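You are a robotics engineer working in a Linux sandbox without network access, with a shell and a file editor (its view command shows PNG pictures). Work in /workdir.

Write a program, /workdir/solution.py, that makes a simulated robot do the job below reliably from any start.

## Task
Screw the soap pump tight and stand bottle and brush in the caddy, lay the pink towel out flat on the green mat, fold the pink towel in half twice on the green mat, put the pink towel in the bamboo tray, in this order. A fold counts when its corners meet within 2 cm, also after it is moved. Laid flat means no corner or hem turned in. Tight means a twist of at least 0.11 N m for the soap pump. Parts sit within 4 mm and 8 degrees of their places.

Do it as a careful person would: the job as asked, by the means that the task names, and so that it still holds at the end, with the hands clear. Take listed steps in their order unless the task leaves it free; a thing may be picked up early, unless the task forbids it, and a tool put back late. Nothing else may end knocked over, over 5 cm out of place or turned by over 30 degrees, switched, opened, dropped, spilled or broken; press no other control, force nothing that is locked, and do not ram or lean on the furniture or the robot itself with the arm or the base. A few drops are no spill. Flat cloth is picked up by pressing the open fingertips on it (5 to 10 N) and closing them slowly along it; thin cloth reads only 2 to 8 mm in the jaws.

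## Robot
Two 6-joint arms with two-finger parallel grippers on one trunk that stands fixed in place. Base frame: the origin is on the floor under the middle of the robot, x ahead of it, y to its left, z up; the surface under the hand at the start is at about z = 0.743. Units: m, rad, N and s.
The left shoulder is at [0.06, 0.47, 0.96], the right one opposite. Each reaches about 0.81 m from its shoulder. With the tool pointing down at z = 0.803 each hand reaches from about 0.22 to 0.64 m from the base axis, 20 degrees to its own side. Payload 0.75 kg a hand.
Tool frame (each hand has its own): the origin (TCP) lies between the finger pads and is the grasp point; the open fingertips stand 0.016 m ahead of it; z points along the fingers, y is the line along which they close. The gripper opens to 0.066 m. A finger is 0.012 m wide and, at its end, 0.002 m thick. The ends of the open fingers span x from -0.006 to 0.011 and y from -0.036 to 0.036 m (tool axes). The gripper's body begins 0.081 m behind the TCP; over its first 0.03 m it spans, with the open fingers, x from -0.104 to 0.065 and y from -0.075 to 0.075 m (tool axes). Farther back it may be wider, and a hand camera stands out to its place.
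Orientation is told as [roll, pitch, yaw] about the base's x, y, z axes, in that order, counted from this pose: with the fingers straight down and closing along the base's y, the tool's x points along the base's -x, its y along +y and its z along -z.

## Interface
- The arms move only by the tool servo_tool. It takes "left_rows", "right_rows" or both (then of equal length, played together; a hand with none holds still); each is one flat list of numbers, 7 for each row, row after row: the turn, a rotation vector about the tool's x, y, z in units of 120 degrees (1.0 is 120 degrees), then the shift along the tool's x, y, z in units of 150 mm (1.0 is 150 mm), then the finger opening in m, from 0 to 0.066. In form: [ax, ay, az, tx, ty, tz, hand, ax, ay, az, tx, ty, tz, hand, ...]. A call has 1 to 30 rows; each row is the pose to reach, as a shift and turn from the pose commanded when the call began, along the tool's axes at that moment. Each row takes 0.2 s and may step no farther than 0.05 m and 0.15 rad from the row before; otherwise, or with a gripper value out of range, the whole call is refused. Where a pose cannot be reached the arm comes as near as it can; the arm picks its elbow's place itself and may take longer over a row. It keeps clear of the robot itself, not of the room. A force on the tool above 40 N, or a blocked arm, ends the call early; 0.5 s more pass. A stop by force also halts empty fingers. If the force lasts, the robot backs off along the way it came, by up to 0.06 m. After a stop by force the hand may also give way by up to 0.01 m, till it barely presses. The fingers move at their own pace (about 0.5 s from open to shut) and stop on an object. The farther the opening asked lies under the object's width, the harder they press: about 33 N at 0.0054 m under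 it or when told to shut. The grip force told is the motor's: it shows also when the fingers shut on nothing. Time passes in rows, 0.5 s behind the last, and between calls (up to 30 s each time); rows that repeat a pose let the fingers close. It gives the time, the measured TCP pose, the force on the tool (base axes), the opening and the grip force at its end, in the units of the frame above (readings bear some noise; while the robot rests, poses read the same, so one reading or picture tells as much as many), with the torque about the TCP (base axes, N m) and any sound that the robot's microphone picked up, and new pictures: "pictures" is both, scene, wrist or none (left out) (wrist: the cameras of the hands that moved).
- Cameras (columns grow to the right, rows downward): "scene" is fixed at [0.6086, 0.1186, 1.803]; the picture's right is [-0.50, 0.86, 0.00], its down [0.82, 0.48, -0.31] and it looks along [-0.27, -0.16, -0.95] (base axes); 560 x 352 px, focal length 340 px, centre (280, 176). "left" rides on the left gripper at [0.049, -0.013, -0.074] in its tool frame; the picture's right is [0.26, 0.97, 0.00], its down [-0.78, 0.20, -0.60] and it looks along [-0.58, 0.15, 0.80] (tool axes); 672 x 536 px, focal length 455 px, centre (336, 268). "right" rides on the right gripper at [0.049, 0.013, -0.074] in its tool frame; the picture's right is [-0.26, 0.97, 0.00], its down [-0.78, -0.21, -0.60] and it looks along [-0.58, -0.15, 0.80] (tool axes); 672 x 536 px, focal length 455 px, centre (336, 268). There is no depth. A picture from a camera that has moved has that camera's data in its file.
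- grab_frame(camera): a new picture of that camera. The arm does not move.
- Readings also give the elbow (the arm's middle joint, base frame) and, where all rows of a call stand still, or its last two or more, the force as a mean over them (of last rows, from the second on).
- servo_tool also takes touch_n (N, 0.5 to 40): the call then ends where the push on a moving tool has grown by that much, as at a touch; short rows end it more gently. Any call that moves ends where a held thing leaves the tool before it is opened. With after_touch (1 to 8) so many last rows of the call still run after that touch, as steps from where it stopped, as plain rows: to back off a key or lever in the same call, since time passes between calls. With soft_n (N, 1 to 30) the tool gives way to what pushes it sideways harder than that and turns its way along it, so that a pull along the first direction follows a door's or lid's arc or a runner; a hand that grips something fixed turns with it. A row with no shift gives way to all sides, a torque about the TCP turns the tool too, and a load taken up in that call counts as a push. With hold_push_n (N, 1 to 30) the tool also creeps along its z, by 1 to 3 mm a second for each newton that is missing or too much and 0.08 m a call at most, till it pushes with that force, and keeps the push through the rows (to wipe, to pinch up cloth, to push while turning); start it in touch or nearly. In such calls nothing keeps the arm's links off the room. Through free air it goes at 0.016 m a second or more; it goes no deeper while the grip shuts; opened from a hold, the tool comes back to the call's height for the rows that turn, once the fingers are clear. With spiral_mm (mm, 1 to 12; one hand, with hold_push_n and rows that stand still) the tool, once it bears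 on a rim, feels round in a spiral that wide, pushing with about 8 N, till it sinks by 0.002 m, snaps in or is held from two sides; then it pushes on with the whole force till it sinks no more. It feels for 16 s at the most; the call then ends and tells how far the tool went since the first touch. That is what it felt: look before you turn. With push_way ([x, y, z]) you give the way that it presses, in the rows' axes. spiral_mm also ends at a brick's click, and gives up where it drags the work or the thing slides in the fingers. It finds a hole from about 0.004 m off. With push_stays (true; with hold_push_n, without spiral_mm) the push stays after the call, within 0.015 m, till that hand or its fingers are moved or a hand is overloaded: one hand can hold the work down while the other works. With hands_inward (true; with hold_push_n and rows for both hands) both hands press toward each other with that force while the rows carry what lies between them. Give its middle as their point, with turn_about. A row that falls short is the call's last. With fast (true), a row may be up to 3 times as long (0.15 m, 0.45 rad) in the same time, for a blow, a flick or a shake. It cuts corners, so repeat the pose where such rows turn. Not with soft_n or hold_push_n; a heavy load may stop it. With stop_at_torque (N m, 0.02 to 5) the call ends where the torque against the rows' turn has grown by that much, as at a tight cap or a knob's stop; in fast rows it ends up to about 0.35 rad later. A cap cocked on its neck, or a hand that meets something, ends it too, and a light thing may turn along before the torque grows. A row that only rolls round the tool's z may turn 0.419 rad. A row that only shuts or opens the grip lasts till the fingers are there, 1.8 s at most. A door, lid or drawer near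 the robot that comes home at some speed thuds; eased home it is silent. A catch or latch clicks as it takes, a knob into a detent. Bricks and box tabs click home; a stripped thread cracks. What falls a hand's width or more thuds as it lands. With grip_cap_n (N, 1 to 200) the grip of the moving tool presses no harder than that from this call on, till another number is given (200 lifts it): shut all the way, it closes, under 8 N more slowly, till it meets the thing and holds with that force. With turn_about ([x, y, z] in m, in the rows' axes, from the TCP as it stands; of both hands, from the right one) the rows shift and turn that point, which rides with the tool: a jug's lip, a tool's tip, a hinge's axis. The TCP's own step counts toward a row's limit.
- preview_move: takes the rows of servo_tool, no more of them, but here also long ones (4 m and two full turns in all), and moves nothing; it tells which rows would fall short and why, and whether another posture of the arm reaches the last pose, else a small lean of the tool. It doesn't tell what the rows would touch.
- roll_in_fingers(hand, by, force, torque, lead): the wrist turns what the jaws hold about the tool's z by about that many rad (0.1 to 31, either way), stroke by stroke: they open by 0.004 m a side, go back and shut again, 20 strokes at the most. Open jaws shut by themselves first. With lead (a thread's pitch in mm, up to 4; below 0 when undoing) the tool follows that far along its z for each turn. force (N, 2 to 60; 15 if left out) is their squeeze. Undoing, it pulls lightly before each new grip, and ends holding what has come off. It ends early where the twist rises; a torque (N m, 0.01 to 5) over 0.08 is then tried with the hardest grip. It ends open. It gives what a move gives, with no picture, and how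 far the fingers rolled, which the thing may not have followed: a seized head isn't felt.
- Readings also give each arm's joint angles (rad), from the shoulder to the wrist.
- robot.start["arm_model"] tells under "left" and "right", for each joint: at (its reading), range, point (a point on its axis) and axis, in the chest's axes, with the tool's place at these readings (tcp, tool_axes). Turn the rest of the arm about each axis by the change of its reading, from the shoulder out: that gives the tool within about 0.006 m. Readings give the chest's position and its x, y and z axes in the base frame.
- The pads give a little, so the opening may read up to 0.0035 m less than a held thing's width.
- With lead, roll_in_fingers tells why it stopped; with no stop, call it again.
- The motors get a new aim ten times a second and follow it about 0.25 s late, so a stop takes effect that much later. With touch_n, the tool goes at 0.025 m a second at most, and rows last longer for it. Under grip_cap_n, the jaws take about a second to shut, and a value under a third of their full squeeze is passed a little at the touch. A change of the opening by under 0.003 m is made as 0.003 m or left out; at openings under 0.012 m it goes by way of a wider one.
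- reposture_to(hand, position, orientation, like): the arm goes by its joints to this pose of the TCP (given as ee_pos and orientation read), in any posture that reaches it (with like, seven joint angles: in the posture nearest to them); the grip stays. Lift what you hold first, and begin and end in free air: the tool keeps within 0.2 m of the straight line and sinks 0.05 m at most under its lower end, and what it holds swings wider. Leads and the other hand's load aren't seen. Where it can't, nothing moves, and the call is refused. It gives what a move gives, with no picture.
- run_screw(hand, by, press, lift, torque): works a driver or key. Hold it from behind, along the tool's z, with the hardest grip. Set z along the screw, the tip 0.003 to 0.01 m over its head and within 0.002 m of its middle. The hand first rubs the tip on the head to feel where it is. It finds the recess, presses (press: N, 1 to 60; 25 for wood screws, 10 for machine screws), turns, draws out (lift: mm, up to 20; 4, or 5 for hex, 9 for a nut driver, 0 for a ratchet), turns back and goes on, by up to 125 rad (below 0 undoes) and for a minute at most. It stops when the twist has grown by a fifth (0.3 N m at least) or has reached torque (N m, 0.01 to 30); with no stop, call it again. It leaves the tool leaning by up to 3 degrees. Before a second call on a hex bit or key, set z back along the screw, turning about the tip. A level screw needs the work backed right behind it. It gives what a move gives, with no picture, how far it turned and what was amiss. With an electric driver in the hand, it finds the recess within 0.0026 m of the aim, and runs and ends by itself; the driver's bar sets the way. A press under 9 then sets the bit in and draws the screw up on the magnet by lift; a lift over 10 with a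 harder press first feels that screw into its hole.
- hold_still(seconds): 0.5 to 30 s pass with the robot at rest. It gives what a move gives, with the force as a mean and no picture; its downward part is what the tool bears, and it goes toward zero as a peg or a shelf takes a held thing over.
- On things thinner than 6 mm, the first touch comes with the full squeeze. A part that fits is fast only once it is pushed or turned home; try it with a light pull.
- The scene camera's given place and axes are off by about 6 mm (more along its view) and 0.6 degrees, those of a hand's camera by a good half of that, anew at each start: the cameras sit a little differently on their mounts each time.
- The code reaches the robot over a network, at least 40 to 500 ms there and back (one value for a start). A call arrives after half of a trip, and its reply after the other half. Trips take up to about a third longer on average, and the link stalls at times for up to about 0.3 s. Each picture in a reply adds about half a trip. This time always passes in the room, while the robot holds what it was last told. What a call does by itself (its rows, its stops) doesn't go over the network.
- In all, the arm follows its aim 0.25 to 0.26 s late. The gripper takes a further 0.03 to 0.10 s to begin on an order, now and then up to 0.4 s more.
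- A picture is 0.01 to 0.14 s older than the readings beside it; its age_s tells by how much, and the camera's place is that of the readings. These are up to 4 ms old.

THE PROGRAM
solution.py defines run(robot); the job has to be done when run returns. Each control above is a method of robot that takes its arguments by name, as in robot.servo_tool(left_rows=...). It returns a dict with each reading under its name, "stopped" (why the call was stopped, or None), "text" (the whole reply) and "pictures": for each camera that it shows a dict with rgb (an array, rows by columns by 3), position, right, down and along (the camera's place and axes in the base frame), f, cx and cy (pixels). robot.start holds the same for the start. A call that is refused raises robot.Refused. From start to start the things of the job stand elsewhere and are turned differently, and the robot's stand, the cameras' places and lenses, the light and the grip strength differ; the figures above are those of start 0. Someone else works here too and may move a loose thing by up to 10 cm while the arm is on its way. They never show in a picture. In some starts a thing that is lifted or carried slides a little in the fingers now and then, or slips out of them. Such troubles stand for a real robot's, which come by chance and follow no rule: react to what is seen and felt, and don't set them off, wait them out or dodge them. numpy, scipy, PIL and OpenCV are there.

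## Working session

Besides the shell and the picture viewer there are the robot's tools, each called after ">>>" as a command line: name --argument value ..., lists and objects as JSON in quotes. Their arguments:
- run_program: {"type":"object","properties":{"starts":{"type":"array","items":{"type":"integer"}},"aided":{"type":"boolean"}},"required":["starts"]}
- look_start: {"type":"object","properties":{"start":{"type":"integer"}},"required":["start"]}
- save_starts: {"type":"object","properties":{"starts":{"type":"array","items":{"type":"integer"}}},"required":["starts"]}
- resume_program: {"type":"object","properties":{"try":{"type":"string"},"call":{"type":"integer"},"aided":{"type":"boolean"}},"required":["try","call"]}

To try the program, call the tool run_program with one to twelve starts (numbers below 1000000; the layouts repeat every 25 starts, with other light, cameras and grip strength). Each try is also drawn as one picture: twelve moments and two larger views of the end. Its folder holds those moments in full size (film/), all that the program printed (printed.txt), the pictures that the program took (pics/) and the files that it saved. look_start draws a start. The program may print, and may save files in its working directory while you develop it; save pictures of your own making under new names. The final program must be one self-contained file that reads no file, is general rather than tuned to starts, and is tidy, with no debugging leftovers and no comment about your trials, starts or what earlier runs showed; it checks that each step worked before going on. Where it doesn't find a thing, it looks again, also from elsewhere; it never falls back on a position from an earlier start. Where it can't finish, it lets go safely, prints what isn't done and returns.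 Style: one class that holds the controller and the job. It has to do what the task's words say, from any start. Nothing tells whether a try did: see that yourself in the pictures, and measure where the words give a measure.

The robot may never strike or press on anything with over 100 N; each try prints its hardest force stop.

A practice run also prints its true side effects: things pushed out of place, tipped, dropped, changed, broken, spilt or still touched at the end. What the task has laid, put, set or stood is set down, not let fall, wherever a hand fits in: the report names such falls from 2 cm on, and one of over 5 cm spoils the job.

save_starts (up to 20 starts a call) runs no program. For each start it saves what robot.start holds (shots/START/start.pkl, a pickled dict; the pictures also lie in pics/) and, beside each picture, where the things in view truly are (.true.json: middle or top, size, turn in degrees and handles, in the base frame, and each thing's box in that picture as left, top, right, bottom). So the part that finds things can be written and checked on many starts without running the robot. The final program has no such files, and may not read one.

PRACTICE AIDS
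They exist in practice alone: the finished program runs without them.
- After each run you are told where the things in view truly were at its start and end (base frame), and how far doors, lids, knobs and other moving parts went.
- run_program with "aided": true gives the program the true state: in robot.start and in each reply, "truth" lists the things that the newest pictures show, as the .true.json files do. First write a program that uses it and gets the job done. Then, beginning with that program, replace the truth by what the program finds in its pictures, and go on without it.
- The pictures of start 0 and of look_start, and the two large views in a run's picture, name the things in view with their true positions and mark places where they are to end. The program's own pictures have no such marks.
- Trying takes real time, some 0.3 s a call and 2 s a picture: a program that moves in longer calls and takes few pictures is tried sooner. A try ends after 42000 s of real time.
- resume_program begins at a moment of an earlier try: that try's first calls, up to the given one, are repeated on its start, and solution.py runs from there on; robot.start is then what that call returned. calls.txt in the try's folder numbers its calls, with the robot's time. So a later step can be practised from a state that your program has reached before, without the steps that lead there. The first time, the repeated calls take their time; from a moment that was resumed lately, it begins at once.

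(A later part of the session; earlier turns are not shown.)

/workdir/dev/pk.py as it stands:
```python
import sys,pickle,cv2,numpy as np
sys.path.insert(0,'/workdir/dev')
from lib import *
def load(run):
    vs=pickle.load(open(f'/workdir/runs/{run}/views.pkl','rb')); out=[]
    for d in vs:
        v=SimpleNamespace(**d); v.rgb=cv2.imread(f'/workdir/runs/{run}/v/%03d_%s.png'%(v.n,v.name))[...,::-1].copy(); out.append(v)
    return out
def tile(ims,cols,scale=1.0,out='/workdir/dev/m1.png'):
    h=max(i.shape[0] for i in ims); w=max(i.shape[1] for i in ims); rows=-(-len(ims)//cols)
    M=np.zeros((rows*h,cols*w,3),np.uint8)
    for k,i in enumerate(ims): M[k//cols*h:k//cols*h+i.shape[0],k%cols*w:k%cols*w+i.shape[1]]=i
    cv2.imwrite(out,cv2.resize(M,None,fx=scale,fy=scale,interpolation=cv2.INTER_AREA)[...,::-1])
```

```bash
cd /workdir/dev; cat src/j_motion.py; cat src/c_cloth.py
```

```text
class Job:
    """The controller of both arms, and the steps of the job."""

    def __init__(self, robot):
        self.robot = robot
        self.reading = robot.start
        self.arm = {hand: self.describe_arm(hand) for hand in HANDS}
        self.white = {}
        self.scene_error = np.zeros(6)
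        self.mat = None
        self.things = {}
        self.held = None
        self.cargo = None

    def describe_arm(self, hand):
        start, side = self.robot.start, SIDE[hand]
        links = arm_links(start["arm_model"][hand], np.array(start["chest position"]))
        joints = np.delete(start[hand + "_joint angles"], 2)
        right, along = unit(np.array([0.2558 * side, 0.9667, 0])), unit(np.array([-0.577, 0.1526 * side, 0.8024]))
        picture = start["pictures"][hand]
        camera = SimpleNamespace(position=np.array([0.0485, -0.013 * side, -0.074]),
                                 axes=np.c_[right, np.cross(along, right), along], f=picture["f"],
                                 centre=np.array([picture["cx"], picture["cy"]]) - 0.5)
        return SimpleNamespace(links=links, camera=camera, offset=np.zeros(6), goal=joints, command=joints,
                               way=np.zeros(6), bias=np.zeros((2, 6)), sure=False, opening=start[hand + "_grip_width"])

    # ------------------------------------------------------------ where the arms are

    def read_joints(self, hand):
        """Joint angles as the motors tell them, refined by the more finely resolved pose reading."""
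        rough = np.delete(self.reading[hand + "_joint angles"], 2)
        axes = Rotation.from_euler("xyz", self.reading[hand + "_orientation"]).as_matrix() @ DOWNWARD
        fine = inverse(self.arm[hand].links, np.array(self.reading[hand + "_ee_pos"]), axes, rough, -0.1)
        return fine if fine is not None and np.abs(fine - rough).max() < 0.006 else rough

    def joints(self, hand):
        return self.read_joints(hand) + self.arm[hand].offset

    def pose(self, hand):
        return forward(self.arm[hand].links, self.joints(hand))

    def goal(self, hand):
        return forward(self.arm[hand].links, self.arm[hand].goal)

    def width(self, hand):
        return self.reading[hand + "_grip_width"]

    def solve(self, hand, position, axes, near=None, margin=0.11):
        arm = self.arm[hand]
        return inverse(arm.links, position, axes, arm.goal if near is None else near, margin)

    def outward(self, hand, point):
        return heading(point - self.arm[hand].links.shoulder)

    def within_reach(self, hand, position, axes):
        links = self.arm[hand].links
        slack = links.upper + links.fore - norm(position - links.hand * axes[:, 2] - links.shoulder)
        return slack > 0.015 and self.solve(hand, position, axes) is not None

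    # ------------------------------------------------------------ moving

    def line(self, hand, position, axes=None, step=0.035, start=None):
        """Joint angles along a straight line to a pose."""
        joints = self.arm[hand].goal if start is None else start
        origin, first = forward(self.arm[hand].links, joints)
        swing = np.zeros(3) if axes is None else turn_of(axes @ first.T)
        count = 1 + int(max(norm(position - origin) / step, norm(swing) / (3.5 * step)))
        path = []
        for share in np.arange(1, count + 1) / count:
            joints = self.solve(hand, origin + share * (position - origin), turn(share * swing) @ first, joints, 0.06)
            if joints is None:
                raise Failure(f"the {hand} hand cannot reach {np.round(position, 3)}")
            path.append(joints)
        return path

    def arc(self, hand, joints, step=0.04, start=None):
        """Joint angles along a straight line in joint space."""
        first = self.arm[hand].goal if start is None else start
        poses = [forward(self.arm[hand].links, first + share * (joints - first)) for share in np.linspace(0, 1, 9)]
        pace = max(max(norm(b[0] - a[0]) / step, norm(turn_of(b[1] @ a[1].T)) / (3.4 * step))
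                   for a, b in zip(poses, poses[1:]))
        count = 1 + int(max(8 * pace, np.abs(joints - first).max() / 0.25))
        return list(first + np.arange(1, count + 1)[:, None] / count * (joints - first))

    def commands(self, hand, path):
        """The joint commands that make the sagging, sticking joints follow a path."""
        arm = self.arm[hand]
        previous, way, result = self.joints(hand), arm.way, []
        for joints in path:
            way = np.clip(way + (joints - previous) / 0.004, -1, 1)
            sag, band = sag_and_friction(arm.links, joints)
            bias = arm.bias[0] * (1 - way) / 2 + arm.bias[1] * (1 + way) / 2
            result.append(np.clip(joints - arm.offset - sag + way * band - bias,
                                  arm.links.limits[:, 0] + 0.01, arm.links.limits[:, 1] - 0.01))
            previous = joints
        arm.way = way
        return result

    def follow(self, paths, openings=None, free=True, **options):
        """Plays joint paths of one or both hands together. Returns why the robot stopped, if it did."""
        count = max(len(path) for path in paths.values())
        tracks = {}
        for hand, path in paths.items():
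            arm = self.arm[hand]
            path = list(path) + [path[-1]] * (count - len(path))
            wanted = np.broadcast_to((openings or {}).get(hand, arm.opening), count)
            tracks[hand] = np.c_[[arm.command] + self.commands(hand, path), np.r_[wanted[0], wanted]]
            arm.goal, arm.opening = path[-1], float(wanted[-1])
        stopped = self.play(tracks, **options)
        for hand in paths:
            arm = self.arm[hand]
            if stopped or "hold_push_n" in options or "soft_n" in options:
                arm.goal = self.joints(hand)
            elif free:
                error = np.clip(self.joints(hand) - arm.goal, -0.03, 0.03) * (np.abs(arm.way) == 1)
                arm.bias = np.clip(arm.bias + error * np.where([arm.way < 0, arm.way > 0], 1.0, 0.4), -0.05, 0.05)
        return stopped

    def play(self, tracks, turn_limit=0.145, **options):
        """Sends tracks of joint commands and openings, split into steps and calls that the robot accepts."""
        pieces = 1
        for hand, track in tracks.items():
            poses = [forward(self.arm[hand].links, row[:6]) for row in track]
            pieces = np.maximum(pieces, [1 + int(max(norm(b[0] - a[0]) / 0.048, norm(turn_of(b[1] @ a[1].T)) / turn_limit))
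                                         for a, b in zip(poses, poses[1:])])
        times = np.concatenate([k + np.arange(1, n + 1) / n for k, n in enumerate(pieces)])
        for first in range(0, len(times), 30):
            sent, rows = {}, {}
            for hand, track in tracks.items():
                arm = self.arm[hand]
                sent[hand] = np.array([np.interp(times[first:first + 30], np.arange(len(track)), column)
                                       for column in track.T]).T
                origin, frame = forward(arm.links, arm.command)
                rows[hand + "_rows"] = []
                for row in sent[hand]:
                    position, axes = forward(arm.links, row[:6])
                    rows[hand + "_rows"] += np.r_[turn_of(frame.T @ axes) / np.radians(120),
                                                  (position - origin) @ frame / 0.15, np.clip(row[6], 0, OPEN)].tolist()
            self.reading = self.robot.servo_tool(**rows, **options)
            stopped = self.reading["stopped"] or ("out of reach" if "out of reach" in self.reading["text"] else None)
            for hand in tracks:
                self.track_command(hand, sent[hand][:, :6], stopped, options)
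            if stopped:
                return stopped
        return None

    def track_command(self, hand, sent, stopped, options):
        """Works out what the arm is now commanded to, also where a call ended early or gave way."""
        arm = self.arm[hand]
        yielded = "hold_push_n" in options or "soft_n" in options
        if not stopped and not yielded:
            arm.command = sent[-1]
            return
        joints = self.read_joints(hand)
        neutral = joints - sag_and_friction(arm.links, joints)[0]
        command = sent[-1]
        if stopped:
            track = np.vstack([arm.command, sent])
            dense = np.vstack([np.linspace(a, b, 20) for a, b in zip(track, track[1:])])
            command = dense[np.argmin(norm((dense - neutral) * [1, 1, 1, 0.3, 0.3, 0.3]))]
        if yielded:
            position, axes = forward(arm.links, neutral)
            position = position + axes[:, 2] * (0.009 + options.get("hold_push_n", 0) / 1400)
            estimate = inverse(arm.links, position, forward(arm.links, command)[1], command, -0.1)
            command = neutral if estimate is None else estimate
        arm.command, arm.way, arm.bias, arm.sure = command, np.zeros(6), arm.bias - arm.bias.mean(0), False

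    def resync(self, hand):
        """In free air, makes the arm's command exactly what the controller takes it to be."""
        arm = self.arm[hand]
        position, axes = forward(arm.links, arm.command)
        try:
            self.reading = self.robot.reposture_to(
                hand=hand, position=position.tolist(), like=np.insert(arm.command, 2, 0).tolist(),
                orientation=Rotation.from_matrix(axes @ DOWNWARD).as_euler("xyz").tolist())
        except self.robot.Refused:
            return
        arm.bias, arm.sure = arm.bias - arm.bias.mean(0), True

    def move(self, hand, position, axes=None, opening=None, step=0.035, **options):
        return self.follow({hand: self.line(hand, position, axes, step)},
                           None if opening is None else {hand: opening}, **options)

    def swing(self, hand, position, axes, opening=None):
        """Goes to a pose through free air by the shortest way of the joints."""
        joints = self.solve(hand, position, axes)
        if joints is None:
            raise Failure(f"the {hand} hand cannot reach {np.round(position, 3)}")
        for _ in range(2):
            stopped = self.follow({hand: self.arc(hand, joints)}, None if opening is None else {hand: opening})
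            if self.arm[hand].sure:
                break
            self.resync(hand)
        return stopped

    def travel(self, hand, position, axes, opening=None):
        """Goes to a pose over the top of whatever stands on the table."""
        here, frame = self.goal(hand)
        if norm((position - here)[:2]) < 0.03 and norm(turn_of(axes @ frame.T)) < 0.3 and self.arm[hand].sure:
            return self.move(hand, position, axes, opening)
        if here[2] < SAFE_Z - 0.01:
            self.move(hand, self.pulled_in(hand, at_height(here, SAFE_Z), frame), step=0.045)
        self.swing(hand, self.pulled_in(hand, at_height(position, max(position[2], SAFE_Z)), axes), axes, opening)
        if position[2] < SAFE_Z:
            self.move(hand, position)

    def pulled_in(self, hand, position, axes):
        """A position, brought nearer to the shoulder if it is out of reach."""
        for pull in np.arange(0, 0.15, 0.005):
            nearer = position - pull * level(self.outward(hand, position))
            if self.within_reach(hand, nearer, axes):
                return nearer
        return position

    def settle(self, hand, sideways=0.001, upright=0.003, tries=6):
        """Nudges the command until the tool really stands at its goal."""
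        for _ in range(tries):
            error = self.pose(hand)[0] - self.goal(hand)[0]
            if norm(error[:2]) < sideways and abs(error[2]) < upright:
                return
            self.follow({hand: [self.arm[hand].goal]})

    def set_fingers(self, hand, opening, rows=3, **options):
        """Moves the fingers and leaves the arm's command as it is."""
        arm = self.arm[hand]
        arm.opening = opening
        self.play({hand: np.tile(np.r_[arm.command, opening], (rows + 1, 1))}, **options)
        if "hold_push_n" in options:
            arm.goal = self.joints(hand)
        return self.width(hand)

    def roll(self, hand, angle, pace=0.38, **options):
        """Turns only the last joint, clockwise as the hand sees it. Returns the angle turned, and any stop."""
        arm = self.arm[hand]
        sense, before = arm.links.sense[5], self.read_joints(hand)[5]
        track = np.tile(np.r_[arm.command, arm.opening], (2 + int(abs(angle) / pace), 1))
        track[:, 5] += np.linspace(0, angle * sense, len(track))
        stopped = self.play({hand: track}, 0.41, **options)
        arm.goal = np.r_[arm.goal[:5], self.joints(hand)[5]]
        return (self.read_joints(hand)[5] - before) * sense, stopped

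    def roll_room(self, hand):
        """How far the last joint can still be turned back (negative) and on."""
        arm = self.arm[hand]
        return np.sort((arm.links.limits[5] + [0.12, -0.12] - arm.command[5]) * arm.links.sense[5])

    def park(self, *hands):
        for _ in range(2):
            if not self.follow({hand: self.arc(hand, PARK_POSTURE) for hand in hands}):
                return
            for hand in hands:
                self.resync(hand)

    # ------------------------------------------------------------ cameras

    def hand_view(self, hand, joints):
        camera = self.arm[hand].camera
        position, axes = forward(self.arm[hand].links, joints)
        return SimpleNamespace(position=position + axes @ camera.position, axes=axes @ camera.axes,
                               f=camera.f, centre=camera.centre, name=hand)

    def look(self, name):
        """A new picture with its camera's corrected place."""
        reply = self.robot.grab_frame(camera=name)
        self.reading = {**self.reading, **reply}
        picture = reply["pictures"][name]
        if name == "scene":
            view = SimpleNamespace(position=np.array(picture["position"]), f=picture["f"], name=name,
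                                   axes=np.c_[picture["right"], picture["down"], picture["along"]],
                                   centre=np.array([picture["cx"], picture["cy"]]) - 0.5)
            view = shifted(view, self.scene_error)
        else:
            view = self.hand_view(name, self.joints(name))
            view.opening, view.mount = self.width(name), self.arm[name].camera
        view.rgb, view.white = picture["rgb"], self.white.get(name)
        return view

    def calibrate(self):
        """Finds the mat, the cameras' true places and the joints' zero errors from the mat's edges."""
        for hand in HANDS:
            self.resync(hand)
        self.follow({hand: self.line(hand, at_height(self.goal(hand)[0], 1.05)) for hand in HANDS},
                    dict.fromkeys(HANDS, OPEN))
        shots = {hand: [] for hand in HANDS}
        for posture in SURVEY_POSTURES:
            self.follow({hand: self.arc(hand, posture) + [posture] for hand in HANDS})
            for hand in HANDS:
                rgb = self.look(hand).rgb
                shots[hand].append((self.read_joints(hand), rgb, *mat_border(rgb, 5)))
        self.park(*HANDS)
        scene = self.look("scene")
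        border, table = mat_border(scene.rgb, 3)
        if len(border) < 30:
            raise Failure("the green mat is not in view")
        self.white["scene"] = np.median(table, 0)
        for hand in HANDS:
            table = np.vstack([shot[3] for shot in shots[hand]])
            self.white[hand] = np.median(table, 0)
            mean = np.mean([shot[1][..., 1] for shot in shots[hand]], 0, dtype=np.float32)
            self.arm[hand].camera = fit_mount(self.arm[hand].camera, cv2.GaussianBlur(mean, (0, 0), 1))
        self.fit_arms(shots, scene, border)

    def fit_arms(self, shots, scene, border):
        flat = on_plane(scene, border, MAT_Z)[:, :2]
        middle, size, angle = cv2.minAreaRect(flat.astype(np.float32))
        first = np.r_[middle, wrap(np.radians(angle) + (size[0] > size[1]) * np.pi / 2, np.pi)]
        cameras = {hand: self.arm[hand].camera for hand in HANDS}
        spread = np.r_[[0.05] * 3, [0.008] * 3, [0.01] * 3,
                       ([0.02, 0.008, 0.008, 0.03, 0.03, 0.04] + [0.0003] * 3 + [0.002] * 3) * 2]

        def misfit(x):
            mat = first + x[:3]
            parts = [x / spread * 3, border_misfit(shifted(scene, x[3:9]), border, mat)]
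            for hand, own in zip(HANDS, x[9:].reshape(2, 12)):
                self.arm[hand].camera = shifted(cameras[hand], own[6:])
                parts += [border_misfit(self.hand_view(hand, joints + own[:6]), pixels[::2], mat)
                          for joints, _, pixels, _ in shots[hand]]
            return np.concatenate(parts)

        def robust(x, scale):
            values = misfit(x)
            seen = values[len(x):]
            return np.r_[values[:len(x)], np.sign(seen) * scale * np.sqrt(np.log1p((seen / scale) ** 2))]

        x = np.zeros(len(spread))
        for scale in (20, 5, 1.5):
            x = least_squares(robust, x, args=(scale,), x_scale=spread, max_nfev=12).x
        if np.median(np.abs(misfit(x))) > 1.5:
            raise Failure("the cameras do not agree on where the mat is")
        self.mat, self.scene_error = first + x[:3], x[3:9]
        for hand, own in zip(HANDS, x[9:].reshape(2, 12)):
            self.arm[hand].offset = own[:6]
            self.arm[hand].goal = self.arm[hand].goal + own[:6]


# ---------------------------------------------------------------- the towel in pictures

def finger_mask(view):
    """The part of a hand camera's picture that its own fingers hide."""
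    mask = np.zeros(view.rgb.shape[:2], np.uint8)
    if view.name != "scene":
        for edges in finger_edges(view.opening).reshape(2, 3, 2, 3):
            ends = project(view.mount, edges)
            far = ends[:, 0] + 2000 * unit(ends[:, 1] - ends[:, 0])
            cv2.fillConvexPoly(mask, cv2.convexHull(np.int32([ends[0, 0], ends[2, 0], far[0], far[2]])), 1)
    return cv2.dilate(mask, np.ones((13, 13), np.uint8)) > 0


def pink_mask(view):
    bright, red, blue = colours(view.rgb, view.white)
    pink = (red > 0.12) & (red + blue > 0.14) & (blue > -0.12) & (bright * np.expm1(red) > 0.05)
    return (opened(pink, 3) > 0) & ~finger_mask(view)


def cloth_map(views, z):
    """Two maps of the table: where the towel is, and where it surely is not. Later views overrule earlier ones."""
    cloth, bare = np.zeros((2,) + GRID.shape[:2], bool)
    for view in views:
        pixels = project(view, GRID + z * UP)
        pink = pink_mask(view)
        bright = colours(view.rgb, view.white)[0]
        clear = ((green_mask(view.rgb) > 0) | (bright > 0.5)) & ~finger_mask(view)
        known = cv2.morphologyEx((clear | pink).astype(np.uint8), cv2.MORPH_CLOSE, np.ones((7, 7), np.uint8))
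        known = within(pink, pixels) & (sample(known.astype(np.float32), pixels) > 0.99)
        pink = sample(pink.astype(np.float32), pixels) > 0.5
        cloth, bare = np.where(known, pink, cloth), np.where(known, ~pink, bare)
    parts = blobs(cloth, 150)
    if not parts:
        raise Failure("the towel is not in view")
    return binary_fill_holes(parts[0]), bare


def cloth_tip(cloth, direction, near=None):
    """The point of the cloth that lies farthest in a direction, and the way from it into the cloth."""
    points = GRID[cloth]
    if near is not None:
        points = points[norm(points[:, :2] - near[:2]) < 0.06]
    if len(points) < 50:
        raise Failure("the towel's corner is not in view")
    for _ in range(2):
        tip = points[np.argsort(points @ direction)[-3:]].mean(0)
        direction = unit(tip - points[norm(points - tip) < 0.035].mean(0))
        points = points[norm(points - tip) < 0.05]
    return tip, -direction


def edge_strength(view, start, direction, z):
    """How clearly an edge runs across the cloth from a point, about in a direction."""
    image = np.log(cv2.GaussianBlur(view.rgb.sum(2, dtype=np.float32), (0, 0), 0.6) + 10)
    inside = cv2.erode(pink_mask(view).astype(np.uint8), np.ones((5, 5), np.uint8)).astype(np.float32)
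    best = 0.0
    for angle in heading(direction) + np.radians(np.arange(-14, 15, 2)):
        pixels = project(view, at_height(start, z) + np.arange(0.015, 0.06, 0.002)[:, None, None] * level(angle)
                         + np.arange(-0.006, 0.0061, 0.002)[:, None] * level(angle + np.pi / 2))
        weight = sample(inside, pixels).min(1)
        best = max(best, np.ptp(np.diff(sample(image, pixels), axis=1).T @ weight / (weight.sum() + 3)))
    return best


def top_flap(view, middle):
    """Of a towel laid down by two opposite corners: the side on which the upper flap's tip lies, and that tip.

    The upper flap's edge runs on across the lower one from the notch between the two tips."""
    cloth = cloth_map([view], MAT_Z + LAYER)[0]
    tips = {hand: cloth_tip(cloth & (SIDE[hand] * (GRID[..., 1] - middle) > 0), level(np.pi - 0.35 * SIDE[hand]))[0]
            for hand in HANDS}
    rim = GRID[tuple(np.int32(outline(cloth)).T[::-1])]
    span = tips["left"] - tips["right"]
    share, depth = (rim - tips["right"]) @ span / (span @ span), (rim - tips["right"]) @ np.cross(unit(span), UP)
    notch = rim[np.argmax(np.where((share > 0.2) & (share < 0.8) & (depth < 0.11), depth, -1))]
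    hand = max(HANDS, key=lambda hand: edge_strength(view, notch, notch - tips[hand], MAT_Z + LAYER))
    return hand, tips[hand]


def sheet_of(cloth):
    """The smallest rectangle round the cloth: its pose and size, and the cloth's own corners in it."""
    points = GRID[cloth] + MAT_Z * UP
    axes = about_z(wrap(np.radians(cv2.minAreaRect(np.float32(points[:, :2]))[2]), np.pi / 2))
    local = points @ axes
    low, high = np.percentile(local, [0.5, 99.5], axis=0)
    corners = {(i, k): points[np.argsort(local @ [i, k, 0])[-3:]].mean(0) for i in (-1, 1) for k in (-1, 1)}
    return SimpleNamespace(middle=axes @ (low + high) / 2, axes=axes, size=(high - low)[:2] / 0.99 + CELL,
                           corners=corners, points=points, area=len(points) * CELL ** 2)


def corner_angle(sheet, corner):
    """The angle between the cloth's two edges at a corner."""
    distance = norm(sheet.points - sheet.corners[corner])
    return np.sum((distance > 0.04) & (distance < 0.08)) * CELL ** 2 / ((0.08 ** 2 - 0.04 ** 2) / 2)


def has_open_edge(sheet, side):
    """Whether a whole long edge with two free corners lies on the near (-1) or far (1) side."""
    length = norm(sheet.corners[side, 1] - sheet.corners[side, -1])
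    return abs(length - TOWEL[1] + 0.015) < 0.035 and all(1.25 < corner_angle(sheet, (side, k)) < 2.0 for k in (-1, 1))


def lies_flat(sheet):
    """Whether the cloth shows the towel's full size, with four sharp corners."""
    gaps = [norm(corner - sheet.middle - sheet.axes @ [i * TOWEL[0] / 2, k * TOWEL[1] / 2, 0])
            for (i, k), corner in sheet.corners.items()]
    return sheet.area > 0.975 * TOWEL.prod() and max(gaps) < 0.016


def corner_near(cloth, guess, ways):
    """Where two edges of the cloth, which face these two ways, meet near a guess."""
    local, place = (GRID[cloth] - guess) @ np.transpose(ways), np.zeros(2)
    for k in (0, 1, 0, 1):
        band = (np.abs(local[:, 1 - k] - place[1 - k] + 0.028) < 0.02) & (np.abs(local[:, k]) < 0.03)
        place[k] = np.count_nonzero(band) * CELL ** 2 / 0.04 - 0.03
    return guess + place @ ways


def lowest_ray(view):
    """The line of sight to the lowest point of the hanging towel."""
    parts = blobs(pink_mask(view), 500)
    if not parts:
        raise Failure("the towel slipped from the fingers")
    ray = unit(rays(view, outline(parts[0])))
    return view.position, unit(ray[np.argsort(ray[:, 2])[:8]].mean(0))


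def hanging_middle(view, tip, way, height):
    """The hanging towel's tip, shifted across a way of approach toward the middle of the cloth within a height over it."""
    ray = rays(view, np.argwhere(pink_mask(view))[::7, ::-1])
    offsets = view.position + ray * ((tip - view.position) @ way / (ray @ way))[:, None] - tip
    across = np.cross(way, UP)
    aside = np.r_[0, offsets[(offsets[:, 2] < height) & (norm(offsets) < 0.07)] @ across]
    return tip + np.clip(aside.mean(), -0.016, 0.016) * across


def meeting_point(lines, weights):
    """The point nearest to several lines, each given as (origin, direction)."""
    across = [weight * (np.eye(3) - np.outer(way, way)) for (_, way), weight in zip(lines, weights)]
    return np.linalg.solve(sum(across), sum(matrix @ origin for matrix, (origin, _) in zip(across, lines)))
```

```bash
cd /workdir/dev; cat exp/tw8.py; cat devbase.py; cat build.sh
```

```text
OPTIONS.update(stack=lambda v,c:v+c,lab=lambda v,c:v+c)
def report(j,name):
    C=np.array(j.truths['pink towel']['own_corners']); D=norm(C[:,None,:2]-C[:,:2])
    if name.startswith(('FOLD1','DRAG')):
        C=C[np.argsort(C[:,1])]; j.say(name,[np.int32(mm(np.diff(P[np.argsort(P[:,2])],axis=0)[0])).tolist() for P in (C[:2],C[2:])])
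        return max(norm((C[0]-C[1])[:2]),norm((C[2]-C[3])[:2]))
    j.say(name,mm(D.max()),np.int32(mm(C[np.argsort(C[:,2])]-C[np.argmin(C[:,2])])).tolist()); return D.max()
def true_corners(j): return np.array(j.truths['pink towel']['own_corners'])
def lab(j,n):
    for k in range(n):
        C=true_corners(j); far=np.argsort(C[:,0])[2:]; far=far[np.argsort(-C[far,1])]
        if norm(C[far[0]]-C[far[1]])<.39 or C[far,2].max()>.758: return
        j.cycle+=1
        span,stroke,z=j.option('lab',(.054,.03,.010),(.054,.045,.013),(.042,.035,.011),(.054,.045,.009)); firm=(1.,.55)[(k+j.variant//4)%2]
        along=j.lift_edge({h:at_height(C[i],MAT_Z) for h,i in zip(HANDS,far)},1,span=span,firm=firm); W=[float(mm(j.width(h))) for h in HANDS]
        gap=norm(j.fingertip('left')-j.fingertip('right')); swing=about_z(np.pi/2-heading(along))
        j.lay_down({h:np.array([.302,j.mat[1]-.01+SIDE[h]*min(gap+.003,.405)/2,MAT_Z+z]) for h in HANDS},level(np.pi),.255,{h:swing@j.unleaned(h) for h in HANDS})
        tips=np.array([placed(j.pose(h),FINGERTIP) for h in HANDS]); A=true_corners(j)
        j.release_cloth(dict.fromkeys(HANDS,level(np.pi)),.035,stroke); j.tw(); B=true_corners(j); rest=[i for i in range(4) if i not in far]
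        j.say('LAB',(span,stroke,z,firm),W,'held',np.int32(mm(A[far]-tips)).tolist(),'end',np.int32(mm(B[far]-tips)).tolist(),'z',np.int32(mm(B[far,2]-MAT_Z)).tolist(),'rest',np.int32(mm((B-A)[rest,0])).tolist())
def drags(j,tops):
    firm=(.25,.5,1.)[j.variant%3]
    for k in range(4):
        C=true_corners(j); T={h:C[i] for h,i in zip(HANDS,tops)}; B={h:min((C[i] for i in range(4) if i not in tops),key=lambda c:norm(c-T[h])) for h in HANDS}
        shifts={h:np.array([(-.012,0,0),(.008,-.006,0)][k]) if k<2 else at_height(B[h]+[0,-.008,0]-T[h],0) for h in HANDS}
        if k==3 and max(map(norm,shifts.values()))<.005: break
        j.slide_top({h:at_height(T[h]+[.034,-SIDE[h]*.025,0],MAT_Z+2*LAYER) for h in HANDS},shifts,firm)
        E=true_corners(j); base=[int(np.argmin(norm(C-B[h]))) for h in HANDS]
        j.say('SLID',firm,'want',[np.int32(mm(s[:2])).tolist() for s in shifts.values()],'top',np.int32(mm((E-C)[tops,:2])).tolist(),'base',np.int32(mm((E-C)[base,:2])).tolist())
def towel(j):
    global lies_flat
    real=lies_flat; t=[0]; labs=5
    lies_flat=lambda s: real(s) or (j.reading['time_s']>t[0]+200 and s.area>.94*TOWEL.prod())
    for attempt in range(9):
        try:
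            t[0]=j.reading['time_s']
            sheet=j.spread_towel(); j.say('FLAT',j.truths['pink towel']['lies_open'])
            if labs and j.reading['time_s']<380:
                n,labs=labs,0; lab(j,n); t[0]=-200; sheet=j.spread_towel()
            j.state('flat%d'%j.cycle)
            C=true_corners(j); far=np.argsort(C[:,0])[2:]; far=list(far[np.argsort(-C[far,1])])
            j.fold_long(sheet); sheet=j.survey(2); e=report(j,'FOLD1'); j.state('fold1_%d'%j.cycle)
            if e<.06:
                for h in HANDS: j.watch(h,sheet.corners[-1,SIDE[h]]+[.03,-.03*SIDE[h],0],.24,.1,0.)
                drags(j,far); j.rise(*HANDS); sheet=j.survey(2); report(j,'DRAGGED')
                j.watch('right',sheet.corners[-1,-1]+[.03,.03,0],.24,.1,0.); j.park('right')
                j.fold_across(sheet); sheet=j.survey(4); e=report(j,'FOLD2'); j.state('fold2_%d'%j.cycle)
                for k in range(3):
                    if e>.07: break
                    j.move_stack(sheet,np.array([.35,.04,MAT_Z]),level(-np.pi/2)); sheet=j.survey(4); e=report(j,'MOVED'); j.cycle+=1
                else:
                    j.stow(sheet); j.survey(4); report(j,'TRAY')
                    j.watch('right',j.things['tray'][0],.3,.2,0.); return
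            j.cycle+=1
        except Failure as e:
            j.say('RETRY',e); j.tw()
            j.drop_towel()
def run(robot):
    j=Dev(robot); j.quick()
    try:
        if j.variant>=100:
            scene=j.look('scene')
            for s in (BOTTLE,BRUSH,CADDY): j.notice(scene,s)
        else:
            j.fill_caddy(); j.truth_line(BOTTLE,BRUSH,CADDY); j.say('FILLED')
        towel(j)
    except Failure as e: j.say('FAIL',e)
    except TimeUp: j.say('TIMEUP')
    j.done()
# ======================= development only =======================
import pickle, time, os, sys
np.set_printoptions(precision=4,suppress=True,linewidth=170)
def mm(v): return np.round(np.asarray(v)*1000,1)
OPTIONS={}
class TimeUp(BaseException): pass
class Dev(Job):
    cap=4500; cycle=0
    def __init__(self,robot):
        self.resumed=robot.start['time_s']>0.5
        self.t0=time.time(); self.lags=[]; self.views=[]; self.verbose=False
        if self.resumed:
            s0=pickle.load(open('/workdir/shots/0/start.pkl','rb')); real=robot.start
            robot.start={**s0,**real,'pictures':s0['pictures'],'arm_model':s0['arm_model']}
        super().__init__(robot)
        try: self.variant=int(os.getcwd().split('start')[-1])
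        except Exception: self.variant=0
        self.key='%.4f_%.4f_%.1f'%(robot.start['left_ee_pos'][0],robot.start['right_ee_pos'][1],robot.start['pictures'].get('scene',{}).get('f',0))
        self.truths={t['name']:t for t in robot.start.get('truth',[])}
    def say(self,*a):
        with open('log.txt','a') as f: print('[%5.1f]'%self.reading['time_s'],*a,file=f)
        if a and str(a[0]).isupper() and a[0]!='TOWEL': print('[%5.1f r%4.0f]'%(self.reading['time_s'],time.time()-self.t0),*a,flush=True)
    def truth(self,name,cam='scene'):
        if cam: self.look(cam)
        return self.truths.get(name)
    def look(self,name):
        v=super().look(name)
        for t in self.reading.get('truth',[]): self.truths[t['name']]=t
        d={k:w for k,w in vars(v).items() if k!='rgb'}; d['t']=self.reading['time_s']; d['truth']=self.reading.get('truth'); d['n']=len(self.views)
        d['pose']={h:self.pose(h) for h in HANDS}; d['white']=self.white.get(name); d['mat']=self.mat; d['width']={h:self.width(h) for h in HANDS}
        os.makedirs('v',exist_ok=True); cv2.imwrite('v/%03d_%s.png'%(d['n'],name),v.rgb[...,::-1]); self.views.append(d); v.n=d['n']
        pickle.dump(self.views,open('views.pkl','wb')); return v
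    def follow(self,paths,openings=None,free=True,**o):
        if time.time()-self.t0>self.cap: raise TimeUp()
        before={h:self.read_joints(h) for h in paths}
        s=super().follow(paths,openings,free,**o)
        for h in paths:
            a=self.arm[h]
            if not s and not o and free: self.lags.append((h,before[h],self.read_joints(h),a.command.copy(),a.way.copy(),np.array(paths[h][-2] if len(paths[h])>1 else before[h])-paths[h][-1]))
            if self.verbose or s: self.say(h,len(paths[h]),'at',mm(self.pose(h)[0]),'err',mm(self.pose(h)[0]-forward(a.links,paths[h][-1])[0]),'F',self.reading[h+'_contact_force'],'w',mm(self.width(h)),(s or '')[:200])
        return s
    def state(self,name):
        pickle.dump({k:v for k,v in vars(self).items() if k not in('variant','robot','reading','t0','views','lags','resumed')},open(name+'.pkl','wb')); self.say('state',name,'time',self.reading['time_s'])
    def restore(self,path): vars(self).update(pickle.load(open('/workdir/runs/'+path+'.pkl','rb')))
    def adopt(self,path,sync=HANDS):
        self.restore(path)
        for h in HANDS:
            a=self.arm[h]; q=self.read_joints(h); a.goal=self.joints(h); a.command=q-sag_and_friction(a.links,q)[0]; a.way=np.zeros(6); a.bias*=0
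            a.opening=self.width(h) if self.width(h)>.02 else 0.
            if h in sync: self.resync(h)
    def quick(self):
        f='/workdir/dev/cal/'+self.key+'.pkl'
        if os.path.exists(f):
            c=pickle.load(open(f,'rb')); self.mat,self.scene_error,self.white=c[:3]
            for h in HANDS:
                self.resync(h); self.arm[h].offset,self.arm[h].camera=c[3][h]; self.arm[h].goal=self.arm[h].goal+self.arm[h].offset
            self.follow({h:self.line(h,at_height(self.goal(h)[0],1.05)) for h in HANDS}); self.park(*HANDS)
        else:
            self.calibrate()
            pickle.dump((self.mat,self.scene_error,self.white,{h:(self.arm[h].offset,self.arm[h].camera) for h in HANDS}),open('cal_'+self.key+'.pkl','wb'))
        self.say('mat',self.mat)
    def tw(self):
        t=self.truth('pink towel')
        if t: self.say('TOWEL',np.int32(mm(t['own_corners'])).tolist(),t['lies_open'],t['top_z'],'tips',[np.int32(mm(self.pose(h)[0]+self.pose(h)[1]@FINGERTIP)).tolist() for h in HANDS],[float(mm(self.width(h))) for h in HANDS])
        return t
    def true_pose(self,shape):
        t=self.truths.get({'brush':'nail brush','caddy':'stone caddy',FILLED.name:'stone caddy','tray':'bamboo tray',DISPENSER.name:'soap bottle'}.get(shape.name,shape.name))
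        return t
    def seen(self,shape,pose,quality=None,before=None):
        t=self.true_pose(shape)
        if pose is None: self.say('  see',shape.name,'NONE'); return
        c=placed(pose,np.array({'soap pump':[.0055,0,.0215],'caddy':[0,0,.017],FILLED.name:[0,0,.017],'brush':[0,0,.033],'tray':[0,0,.011]}.get(shape.name,[0,0,.054])))
        self.say('  see',shape.name,mm(pose[0]).tolist(),'tilt %.0f'%np.degrees(np.arccos(np.clip(pose[1][2,2],-1,1))),'err',t and mm(c-t['centre']).tolist(),'' if quality is None else 'q %.2f'%quality,'' if before is None else 'moved %s'%mm(pose[0]-before[0]).tolist())
    def truth_line(self,*shapes):
        if not self.truths: return
        self.look('left'); self.say('  true',*[(s.name[-5:],np.int32(mm(t['centre'])).tolist(),t['yaw'],t['tilt']) for s in shapes for t in [self.true_pose(s)] if t],'F',self.reading['left_contact_force'],'T',self.reading['left_ft_torque'])
    def option(self,name,*values):
        v=values[OPTIONS.get(name,lambda n,c:0)(self.variant,self.cycle)%len(values)]; self.say('option',name,v); return v
    def pushing(self): return self.variant%3!=2
    def tail(self):
        return ' | '.join(l for l in self.reading['text'].split('\n') if not l.startswith(('left_','right_','chest','time_s','truth')))[:500]
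    def done(self): pickle.dump(self.lags,open('lags.pkl','wb'))
#!/bin/bash
# build.sh [experiment]  -> solution.py
cd /workdir/dev
for f in /workdir/runs/*/cal_*.pkl; do [ -f "$f" ] && cp -n "$f" cal/$(basename $f | sed 's/^cal_//'); done
cat src/[a-y]_*.py > lib.py
if [ -n "$1" ]; then cat lib.py devbase.py exp/$1.py > ../solution.py; else cat lib.py src/z_run.py > ../solution.py; fi
python3 -m py_compile ../solution.py && echo built $1 $(date)
```

```bash
cd /workdir/dev; cat /tmp/v.py; cat /tmp/b.py; cat /tmp/f1.py; ls /workdir/runs | grep ^023; grep -h -E "FOLD1|FOLD2|MOVED|TRAY" /workdir/runs/023_start10[0-3]/log.txt | cut -c1-200
```

```text
import sys,re,glob; sys.path.insert(0,"/workdir/dev")
from pk import *
# v.py RUN pattern offset camera(hand|scene) cols scale crop  : first picture after each log line that matches
pat,off,cam,cols,sc=sys.argv[2],int(sys.argv[3]),sys.argv[4],int(sys.argv[5]),float(sys.argv[6]); crop=int(sys.argv[7]) if len(sys.argv)>7 else 0; k0=int(sys.argv[8]) if len(sys.argv)>8 else 0; ims=[]
for r in sorted(glob.glob('/workdir/runs/%s_*'%sys.argv[1])):
    run=r.split('/')[-1]; ts=[float(m[1]) for m in re.finditer(r'\[ *([\d.]+)\] '+pat,open(r+'/log.txt').read())]
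    if not ts: continue
    vs=[SimpleNamespace(**d) for d in pickle.load(open(r+'/views.pkl','rb')) if (d['name']=='scene')==(cam=='scene')]
    for t in ts:
        i=[i for i,v in enumerate(vs) if v.t>t+.06]
        if not i or i[0]+off>=len(vs): continue
        v=vs[i[0]+off]; im=cv2.imread(r+'/v/%03d_%s.png'%(v.n,v.name))[...,::-1].copy(); im=np.clip(im*(200/v.white),0,255).astype(np.uint8)
        T=[x for x in (v.truth or []) if x['name']=='pink towel']; P=np.array([[336,268]])
        if T:
            C=np.array(T[0]['own_corners']); P=project(v,C[np.argsort(C[:,2])])
            for p,c in zip(P,[(0,0,255),(0,200,200),(255,255,0),(255,255,255)]): cv2.circle(im,tuple(np.int32(p)),2,c,-1)
        if crop:
            c=P[np.argsort(norm(P-[336,268]))[:2]].mean(0); im=cv2.getRectSubPix(im,(crop,crop),tuple(map(float,c)))
        cv2.putText(im,f'{run[9:]} t{v.t:.0f} n{v.n}',(5,20),0,.6,(255,255,0),2); ims.append(im)
print(len(ims)); tile(ims[k0:k0+20],cols,sc)
import sys; sys.path.insert(0,"/workdir/dev")
from pk import *
run=sys.argv[1]; ns=[int(a) for a in sys.argv[2].split(',')]; cols=int(sys.argv[3]) if len(sys.argv)>3 else 3; sc=float(sys.argv[4]) if len(sys.argv)>4 else .8
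vs=load(run); ims=[]
for n in ns:
    v=vs[n]; im=v.rgb.copy()
    if v.name=='scene':
        c=project(v,np.array([.39,-.08,.78])); x,y=int(c[0]),int(c[1]); im=cv2.resize(im[max(y-107,0):y+107,max(x-134,0):x+134],None,fx=2.5,fy=2.5,interpolation=cv2.INTER_CUBIC)
    cv2.putText(im,f'{run} t{v.t:.0f} {v.name} n{v.n}',(5,20),0,.7,(255,255,0),2); ims.append(im)
tile(ims,cols,sc)
import re,glob,sys,numpy as np,ast
for r in sorted(glob.glob('/workdir/runs/%s_*'%sys.argv[1])):
    L=open(r+'/log.txt').read().split('\n')
    for i,l in enumerate(L):
        if '] corners ' in l:
            seen=np.array(ast.literal_eval(l.split('corners ')[1])); T=[]; W=[]
            for m in L[i:]:
                if 'TOWEL' in m: T.append((np.array(ast.literal_eval(m[m.index('[['):m.index(']]')+2])),np.array(ast.literal_eval(m[m.index('tips ')+5:m.rindex(']]')+2]))))
                if '] width' in m: W=m.split('width ')[1].split(']')[0]
                if 'FOLD1' in m or 'RETRY' in m: break
            if len(T)<4: continue
            order=[np.argmin(np.linalg.norm(T[0][0][:,:2]-s,axis=1)) for s in seen]  # nearL nearR farL farR
            C=[t[0][order] for t in T]
            f=lambda a:str(np.int32(np.round(a)).tolist()).replace(' ','')
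            print(r.split('start')[1],W,'see',f(seen-C[0][:,:2]),'size',f(C[0][2:,0]-C[0][:2,0]),f(C[0][::2,1]-C[0][1::2,1]))
            print('    base lift',f(C[1][:2,:2]-C[0][:2,:2]),'placed',f(C[2][:2,:2]-C[0][:2,:2]),'end',f(C[3][:2,:2]-C[0][:2,:2]))
            print('    top-tip lift',f(C[1][2:]-T[1][1]),'placed',f(C[2][2:]-T[2][1]),'end',f(C[3][2:]-T[2][1]),' top-base',f(C[3][2:]-C[3][:2]))
023_start100
023_start101
023_start102
023_start103
023_start104
023_start105
023_start106
023_start107
023_start108
023_start109
023_start110
023_start111
[436.1] FOLD1 [[-9, -1, 1], [-20, -14, 13]]
[343.5] FOLD1 [[-6, 3, 17], [-4, -18, 19]]
[430.4] FOLD2 28.2 [[0, 0, 0], [0, 3, 12], [5, 14, 14], [8, 27, 21]]
[461.1] MOVED 37.6 [[0, 0, 0], [-31, -4, 1], [-34, 0, 17], [-36, 11, 27]]
[492.7] MOVED 22.4 [[0, 0, 0], [-7, -4, 6], [-2, 8, 12], [-3, 18, 19]]
[302.8] FOLD1 [[11, -4, 1], [-6, -15, 16]]
[395.1] FOLD2 28.2 [[0, 0, 0], [1, -3, 6], [-5, 12, 10], [-2, 25, 20]]
[427.3] MOVED 30.6 [[0, 0, 0], [2, -8, 9], [-5, 8, 11], [-4, 22, 23]]
[459.8] MOVED 54.6 [[0, 0, 0], [-49, -24, 15], [-52, -10, 19], [-47, 1, 33]]
[493.2] MOVED 30.1 [[0, 0, 0], [-17, -20, 11], [-20, -6, 23], [-15, 10, 40]]
[529.5] TRAY 30.6 [[0, 0, 0], [11, 7, 6], [-10, 1, 11], [-19, 1, 22]]
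[332.5] FOLD1 [[-24, 2, 13], [-2, -11, 15]]
[438.2] FOLD2 22.2 [[0, 0, 0], [-17, 0, 3], [-22, -3, 8], [-18, 4, 17]]
[474.8] MOVED 24.2 [[-15, -11, 0], [0, 0, 0], [-21, -12, 2], [-24, -3, 13]]
[511.4] MOVED 26.9 [[0, 0, 0], [14, 10, 3], [-4, -10, 4], [-11, 1, 13]]
[548.8] MOVED 190.4 [[0, 0, 0], [35, 13, 0], [-2, 4, 8], [-12, 190, 11]]
```

```bash
cd /workdir/dev; cat /tmp/t.py; cat mock.py; cat ed.py; cat pk.py
```

```text
import sys; sys.path.insert(0,'/workdir/dev')
from mock import *
OPTIONS={}
Mock.option=lambda s,n,*v:v[OPTIONS.get(n,lambda k,c:0)(s.variant,0)%len(v)]
Mock.resync=lambda s,h:None; Mock.pushing=lambda s:s.variant%3!=2; Mock.tail=lambda s:''
exec(open('/workdir/dev/exp/tw8.py').read())
def mask(x,y,sx,sy,yaw=0):
    L=(GRID-[x,y,0])@about_z(yaw); return (abs(L[...,0])<sx/2)&(abs(L[...,1])<sy/2)
def sheet(j,*a): return sheet_of(mask(*a))
tip0=lib.cloth_tip; rng=np.random.default_rng(0)
for k,mat in enumerate([(.38,-.005,0),(.43,.045,0),(.43,-.005,0),(.38,.045,0)]*4):
    j=Mock(mat); j.loud=k==int(sys.argv[1]); j.variant=100+k; j.reading={h+'_contact_force':[0,0,0] for h in HANDS}; j.scene=None
    j.things={FILLED.name:(j.on_mat(-.08,.315,0.0),about_z(k))}
    hy=[-.23,.15][k//8]; heap=(norm(GRID[...,:2]-[.66,hy])<.08)|mask(.64,hy+.07,.08,.08,.8)
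    lib.cloth_map=lambda v,z:(heap,~heap)
    off=[np.r_[rng.uniform(-.08,.08,2),-rng.uniform(.33,.44)]]
    def ray(v):
        hold=max(HANDS,key=lambda h:j.fingertip(h)[2]); t=j.fingertip(hold)+off[0]; p=project(v,t)
        if not(5<p[0]<667 and 5<p[1]<531): print(k,'tip out of view',p)
        return v.position,unit(t-v.position)
    lib.lowest_ray=ray; lib.hanging_middle=lambda v,t,w,h:t
    sbs=j.side_by_side
    def side(h):
        n={x:len(j.trail[x]) for x in HANDS}; d0=norm(j.fingertip('left')-j.fingertip('right')); sbs(h)
        m=min(len(j.trail[x])-n[x] for x in HANDS); P=[[ (lambda p,R:p+R@FINGERTIP)(*forward(j.arm[x].links,q)) for q in j.trail[x][-m:]] for x in HANDS]
        j.say('dist',mm(d0),mm(norm(np.subtract(*P))),'minz',np.array(P)[...,2].min()); off[0]=np.r_[rng.uniform(-.08,.08,2),-.49]
    j.side_by_side=side
    lib.cloth_tip=lambda c,d,n=None:tip0(c,d,n) if n is not None and n[0]>.5 else (n,-d)
    h=HANDS[k//4%2]; lib.top_flap=lambda v,m:(h,np.array([.29,m+.1*SIDE[h],0]))
    j.notice=lambda *a:True; j.things['tray']=(j.on_mat(-.01,-.39),np.eye(3))
    xc=mat[0]+np.clip(.4-mat[0],-.022,.022); yc=mat[1]-.015
    try:
        j.shake_out(sheet_of(heap)); j.park(*HANDS); j.say('--- again'); lib.cloth_tip=tip0
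        j.lay_again(sheet(j,xc,yc,.297,.435,.1),1); j.park(*HANDS); j.say('--- again')
        j.lay_again(sheet(j,xc,yc,.297,.435,-.1),-1); j.park(*HANDS); j.say('--- fold')
        heap=mask(xc,yc,.297,.435,.03)
        j.truths={'pink towel':{'own_corners':[[xc+a*.148,yc+b*.215,.746] for a in(-1,1) for b in (-1,1)]}}; j.cycle=0; lab(j,2); j.park(*HANDS); j.say('--- f1')
        j.fold_long(sheet_of(heap)); j.park(*HANDS); j.say('--- drags')
        j.truths={'pink towel':{'own_corners':[[xc-.148+a*.004,yc+b*.215,.75+a*.003] for a in(-1,1) for b in (-1,1)]}}
        for h in HANDS: j.watch(h,np.array([xc-.148+.03,yc+SIDE[h]*.185,MAT_Z]),.24,.1,0.)
        drags(j,[3,2]); j.park(*HANDS); j.say('--- fold2')
        x=xc-.075; s=sheet(j,x,yc,.15,.435)
        heap=mask(x,yc,.15,.435); l0=j.look
        def look(n):
            global heap
            if n=='scene': heap=mask(x,.04,.15,.22)
            return l0(n)
        j.look=look
        j.fold_across(s); j.park(*HANDS); j.say('--- stow')
        s=sheet_of(heap); j.watch('right',s.corners[-1,-1],.2,.9,1.2)
        j.move_stack(s,np.array([.35,.04,MAT_Z]),level(-np.pi/2)); j.park(*HANDS)
        j.stow(s); j.park(*HANDS); j.watch('right',j.things['tray'][0],.3,.2,0.); j.drop_towel()
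        print(k,round(j.t),'maxstep',[round(np.abs(np.diff(j.trail[h],axis=0)).max(),2) for h in HANDS])
    except Failure as e:
        import traceback; print(k,e,[f.name for f in traceback.extract_tb(e.__traceback__)])
"""kinematic dry run: perfect arms, no pictures"""
import sys,pickle; sys.path.insert(0,'/workdir/dev')
import lib; from lib import *
np.set_printoptions(precision=3,suppress=True,linewidth=170)
lib.mm=mm=lambda v: np.round(np.asarray(v)*1000,1)
class Mock(Job):
    def __init__(s,mat=(.38,-.005,0)):
        super().__init__(SimpleNamespace(start=pickle.load(open('/workdir/shots/0/start.pkl','rb')))); s.mat=np.array(mat); s.t=0; s.variant=0; s.loud=True
        for h in HANDS: s.arm[h].goal=PARK_POSTURE.copy(); s.arm[h].sure=True
        s.trail={h:[] for h in HANDS}
    def say(s,*a):
        if s.loud: print('[%.1f]'%s.t,*a)
    def tw(s): return {'own_corners':[s.on_mat(x,y-.02) for x in(-.14,.14) for y in (-.215,.215)]}
    def state(s,n): pass
    def joints(s,h): return s.arm[h].goal
    def pose(s,h): p,R=s.goal(h); return p+.005*UP,R
    def read_joints(s,h): return s.arm[h].goal
    def width(s,h): return max(s.arm[h].opening,.003)
    def play(s,tracks,**o): s.t+=.2*len(next(iter(tracks.values())))+.7
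    def follow(s,paths,openings=None,free=True,**o):
        n=max(map(len,paths.values())); s.t+=.2*n+.7
        for h,p in paths.items():
            p=np.array([s.arm[h].goal]+list(p)); s.trail[h]+=list(p); s.arm[h].goal=p[-1]
            if openings and h in openings: s.arm[h].opening=float(np.ravel(openings[h])[-1])
            P,R=s.goal(h); s.say(h,len(p)-1,'tip',mm(P+R@FINGERTIP),'lean %.0f'%np.degrees(np.arccos(-R[2,2])),'q',p[-1],'maxstep %.2f'%np.abs(np.diff(p,axis=0)).max())
    def look(s,name):
        s.t+=.4
        v=s.hand_view(name,s.joints(name)) if name!='scene' else SimpleNamespace(name=name)
        return v
def sub(f,*pairs):
    s=open(f).read()
    for a,b in pairs:
        assert a in s,(f,a)
        s=s.replace(a,b)
    open(f,'w').write(s)
def between(f,a,b,new):
    s=open(f).read(); i=s.index(a); k=s.index(b,i+1) if b else len(s)
    open(f,'w').write(s[:i]+new+s[k:])
import sys,pickle,cv2,numpy as np
sys.path.insert(0,'/workdir/dev')
from lib import *
def load(run):
    vs=pickle.load(open(f'/workdir/runs/{run}/views.pkl','rb')); out=[]
    for d in vs:
        v=SimpleNamespace(**d); v.rgb=cv2.imread(f'/workdir/runs/{run}/v/%03d_%s.png'%(v.n,v.name))[...,::-1].copy(); out.append(v)
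    return out
def tile(ims,cols,scale=1.0,out='/workdir/dev/m1.png'):
    h=max(i.shape[0] for i in ims); w=max(i.shape[1] for i in ims); rows=-(-len(ims)//cols)
    M=np.zeros((rows*h,cols*w,3),np.uint8)
    for k,i in enumerate(ims): M[k//cols*h:k//cols*h+i.shape[0],k%cols*w:k%cols*w+i.shape[1]]=i
    cv2.imwrite(out,cv2.resize(M,None,fx=scale,fy=scale,interpolation=cv2.INTER_AREA)[...,::-1])
```

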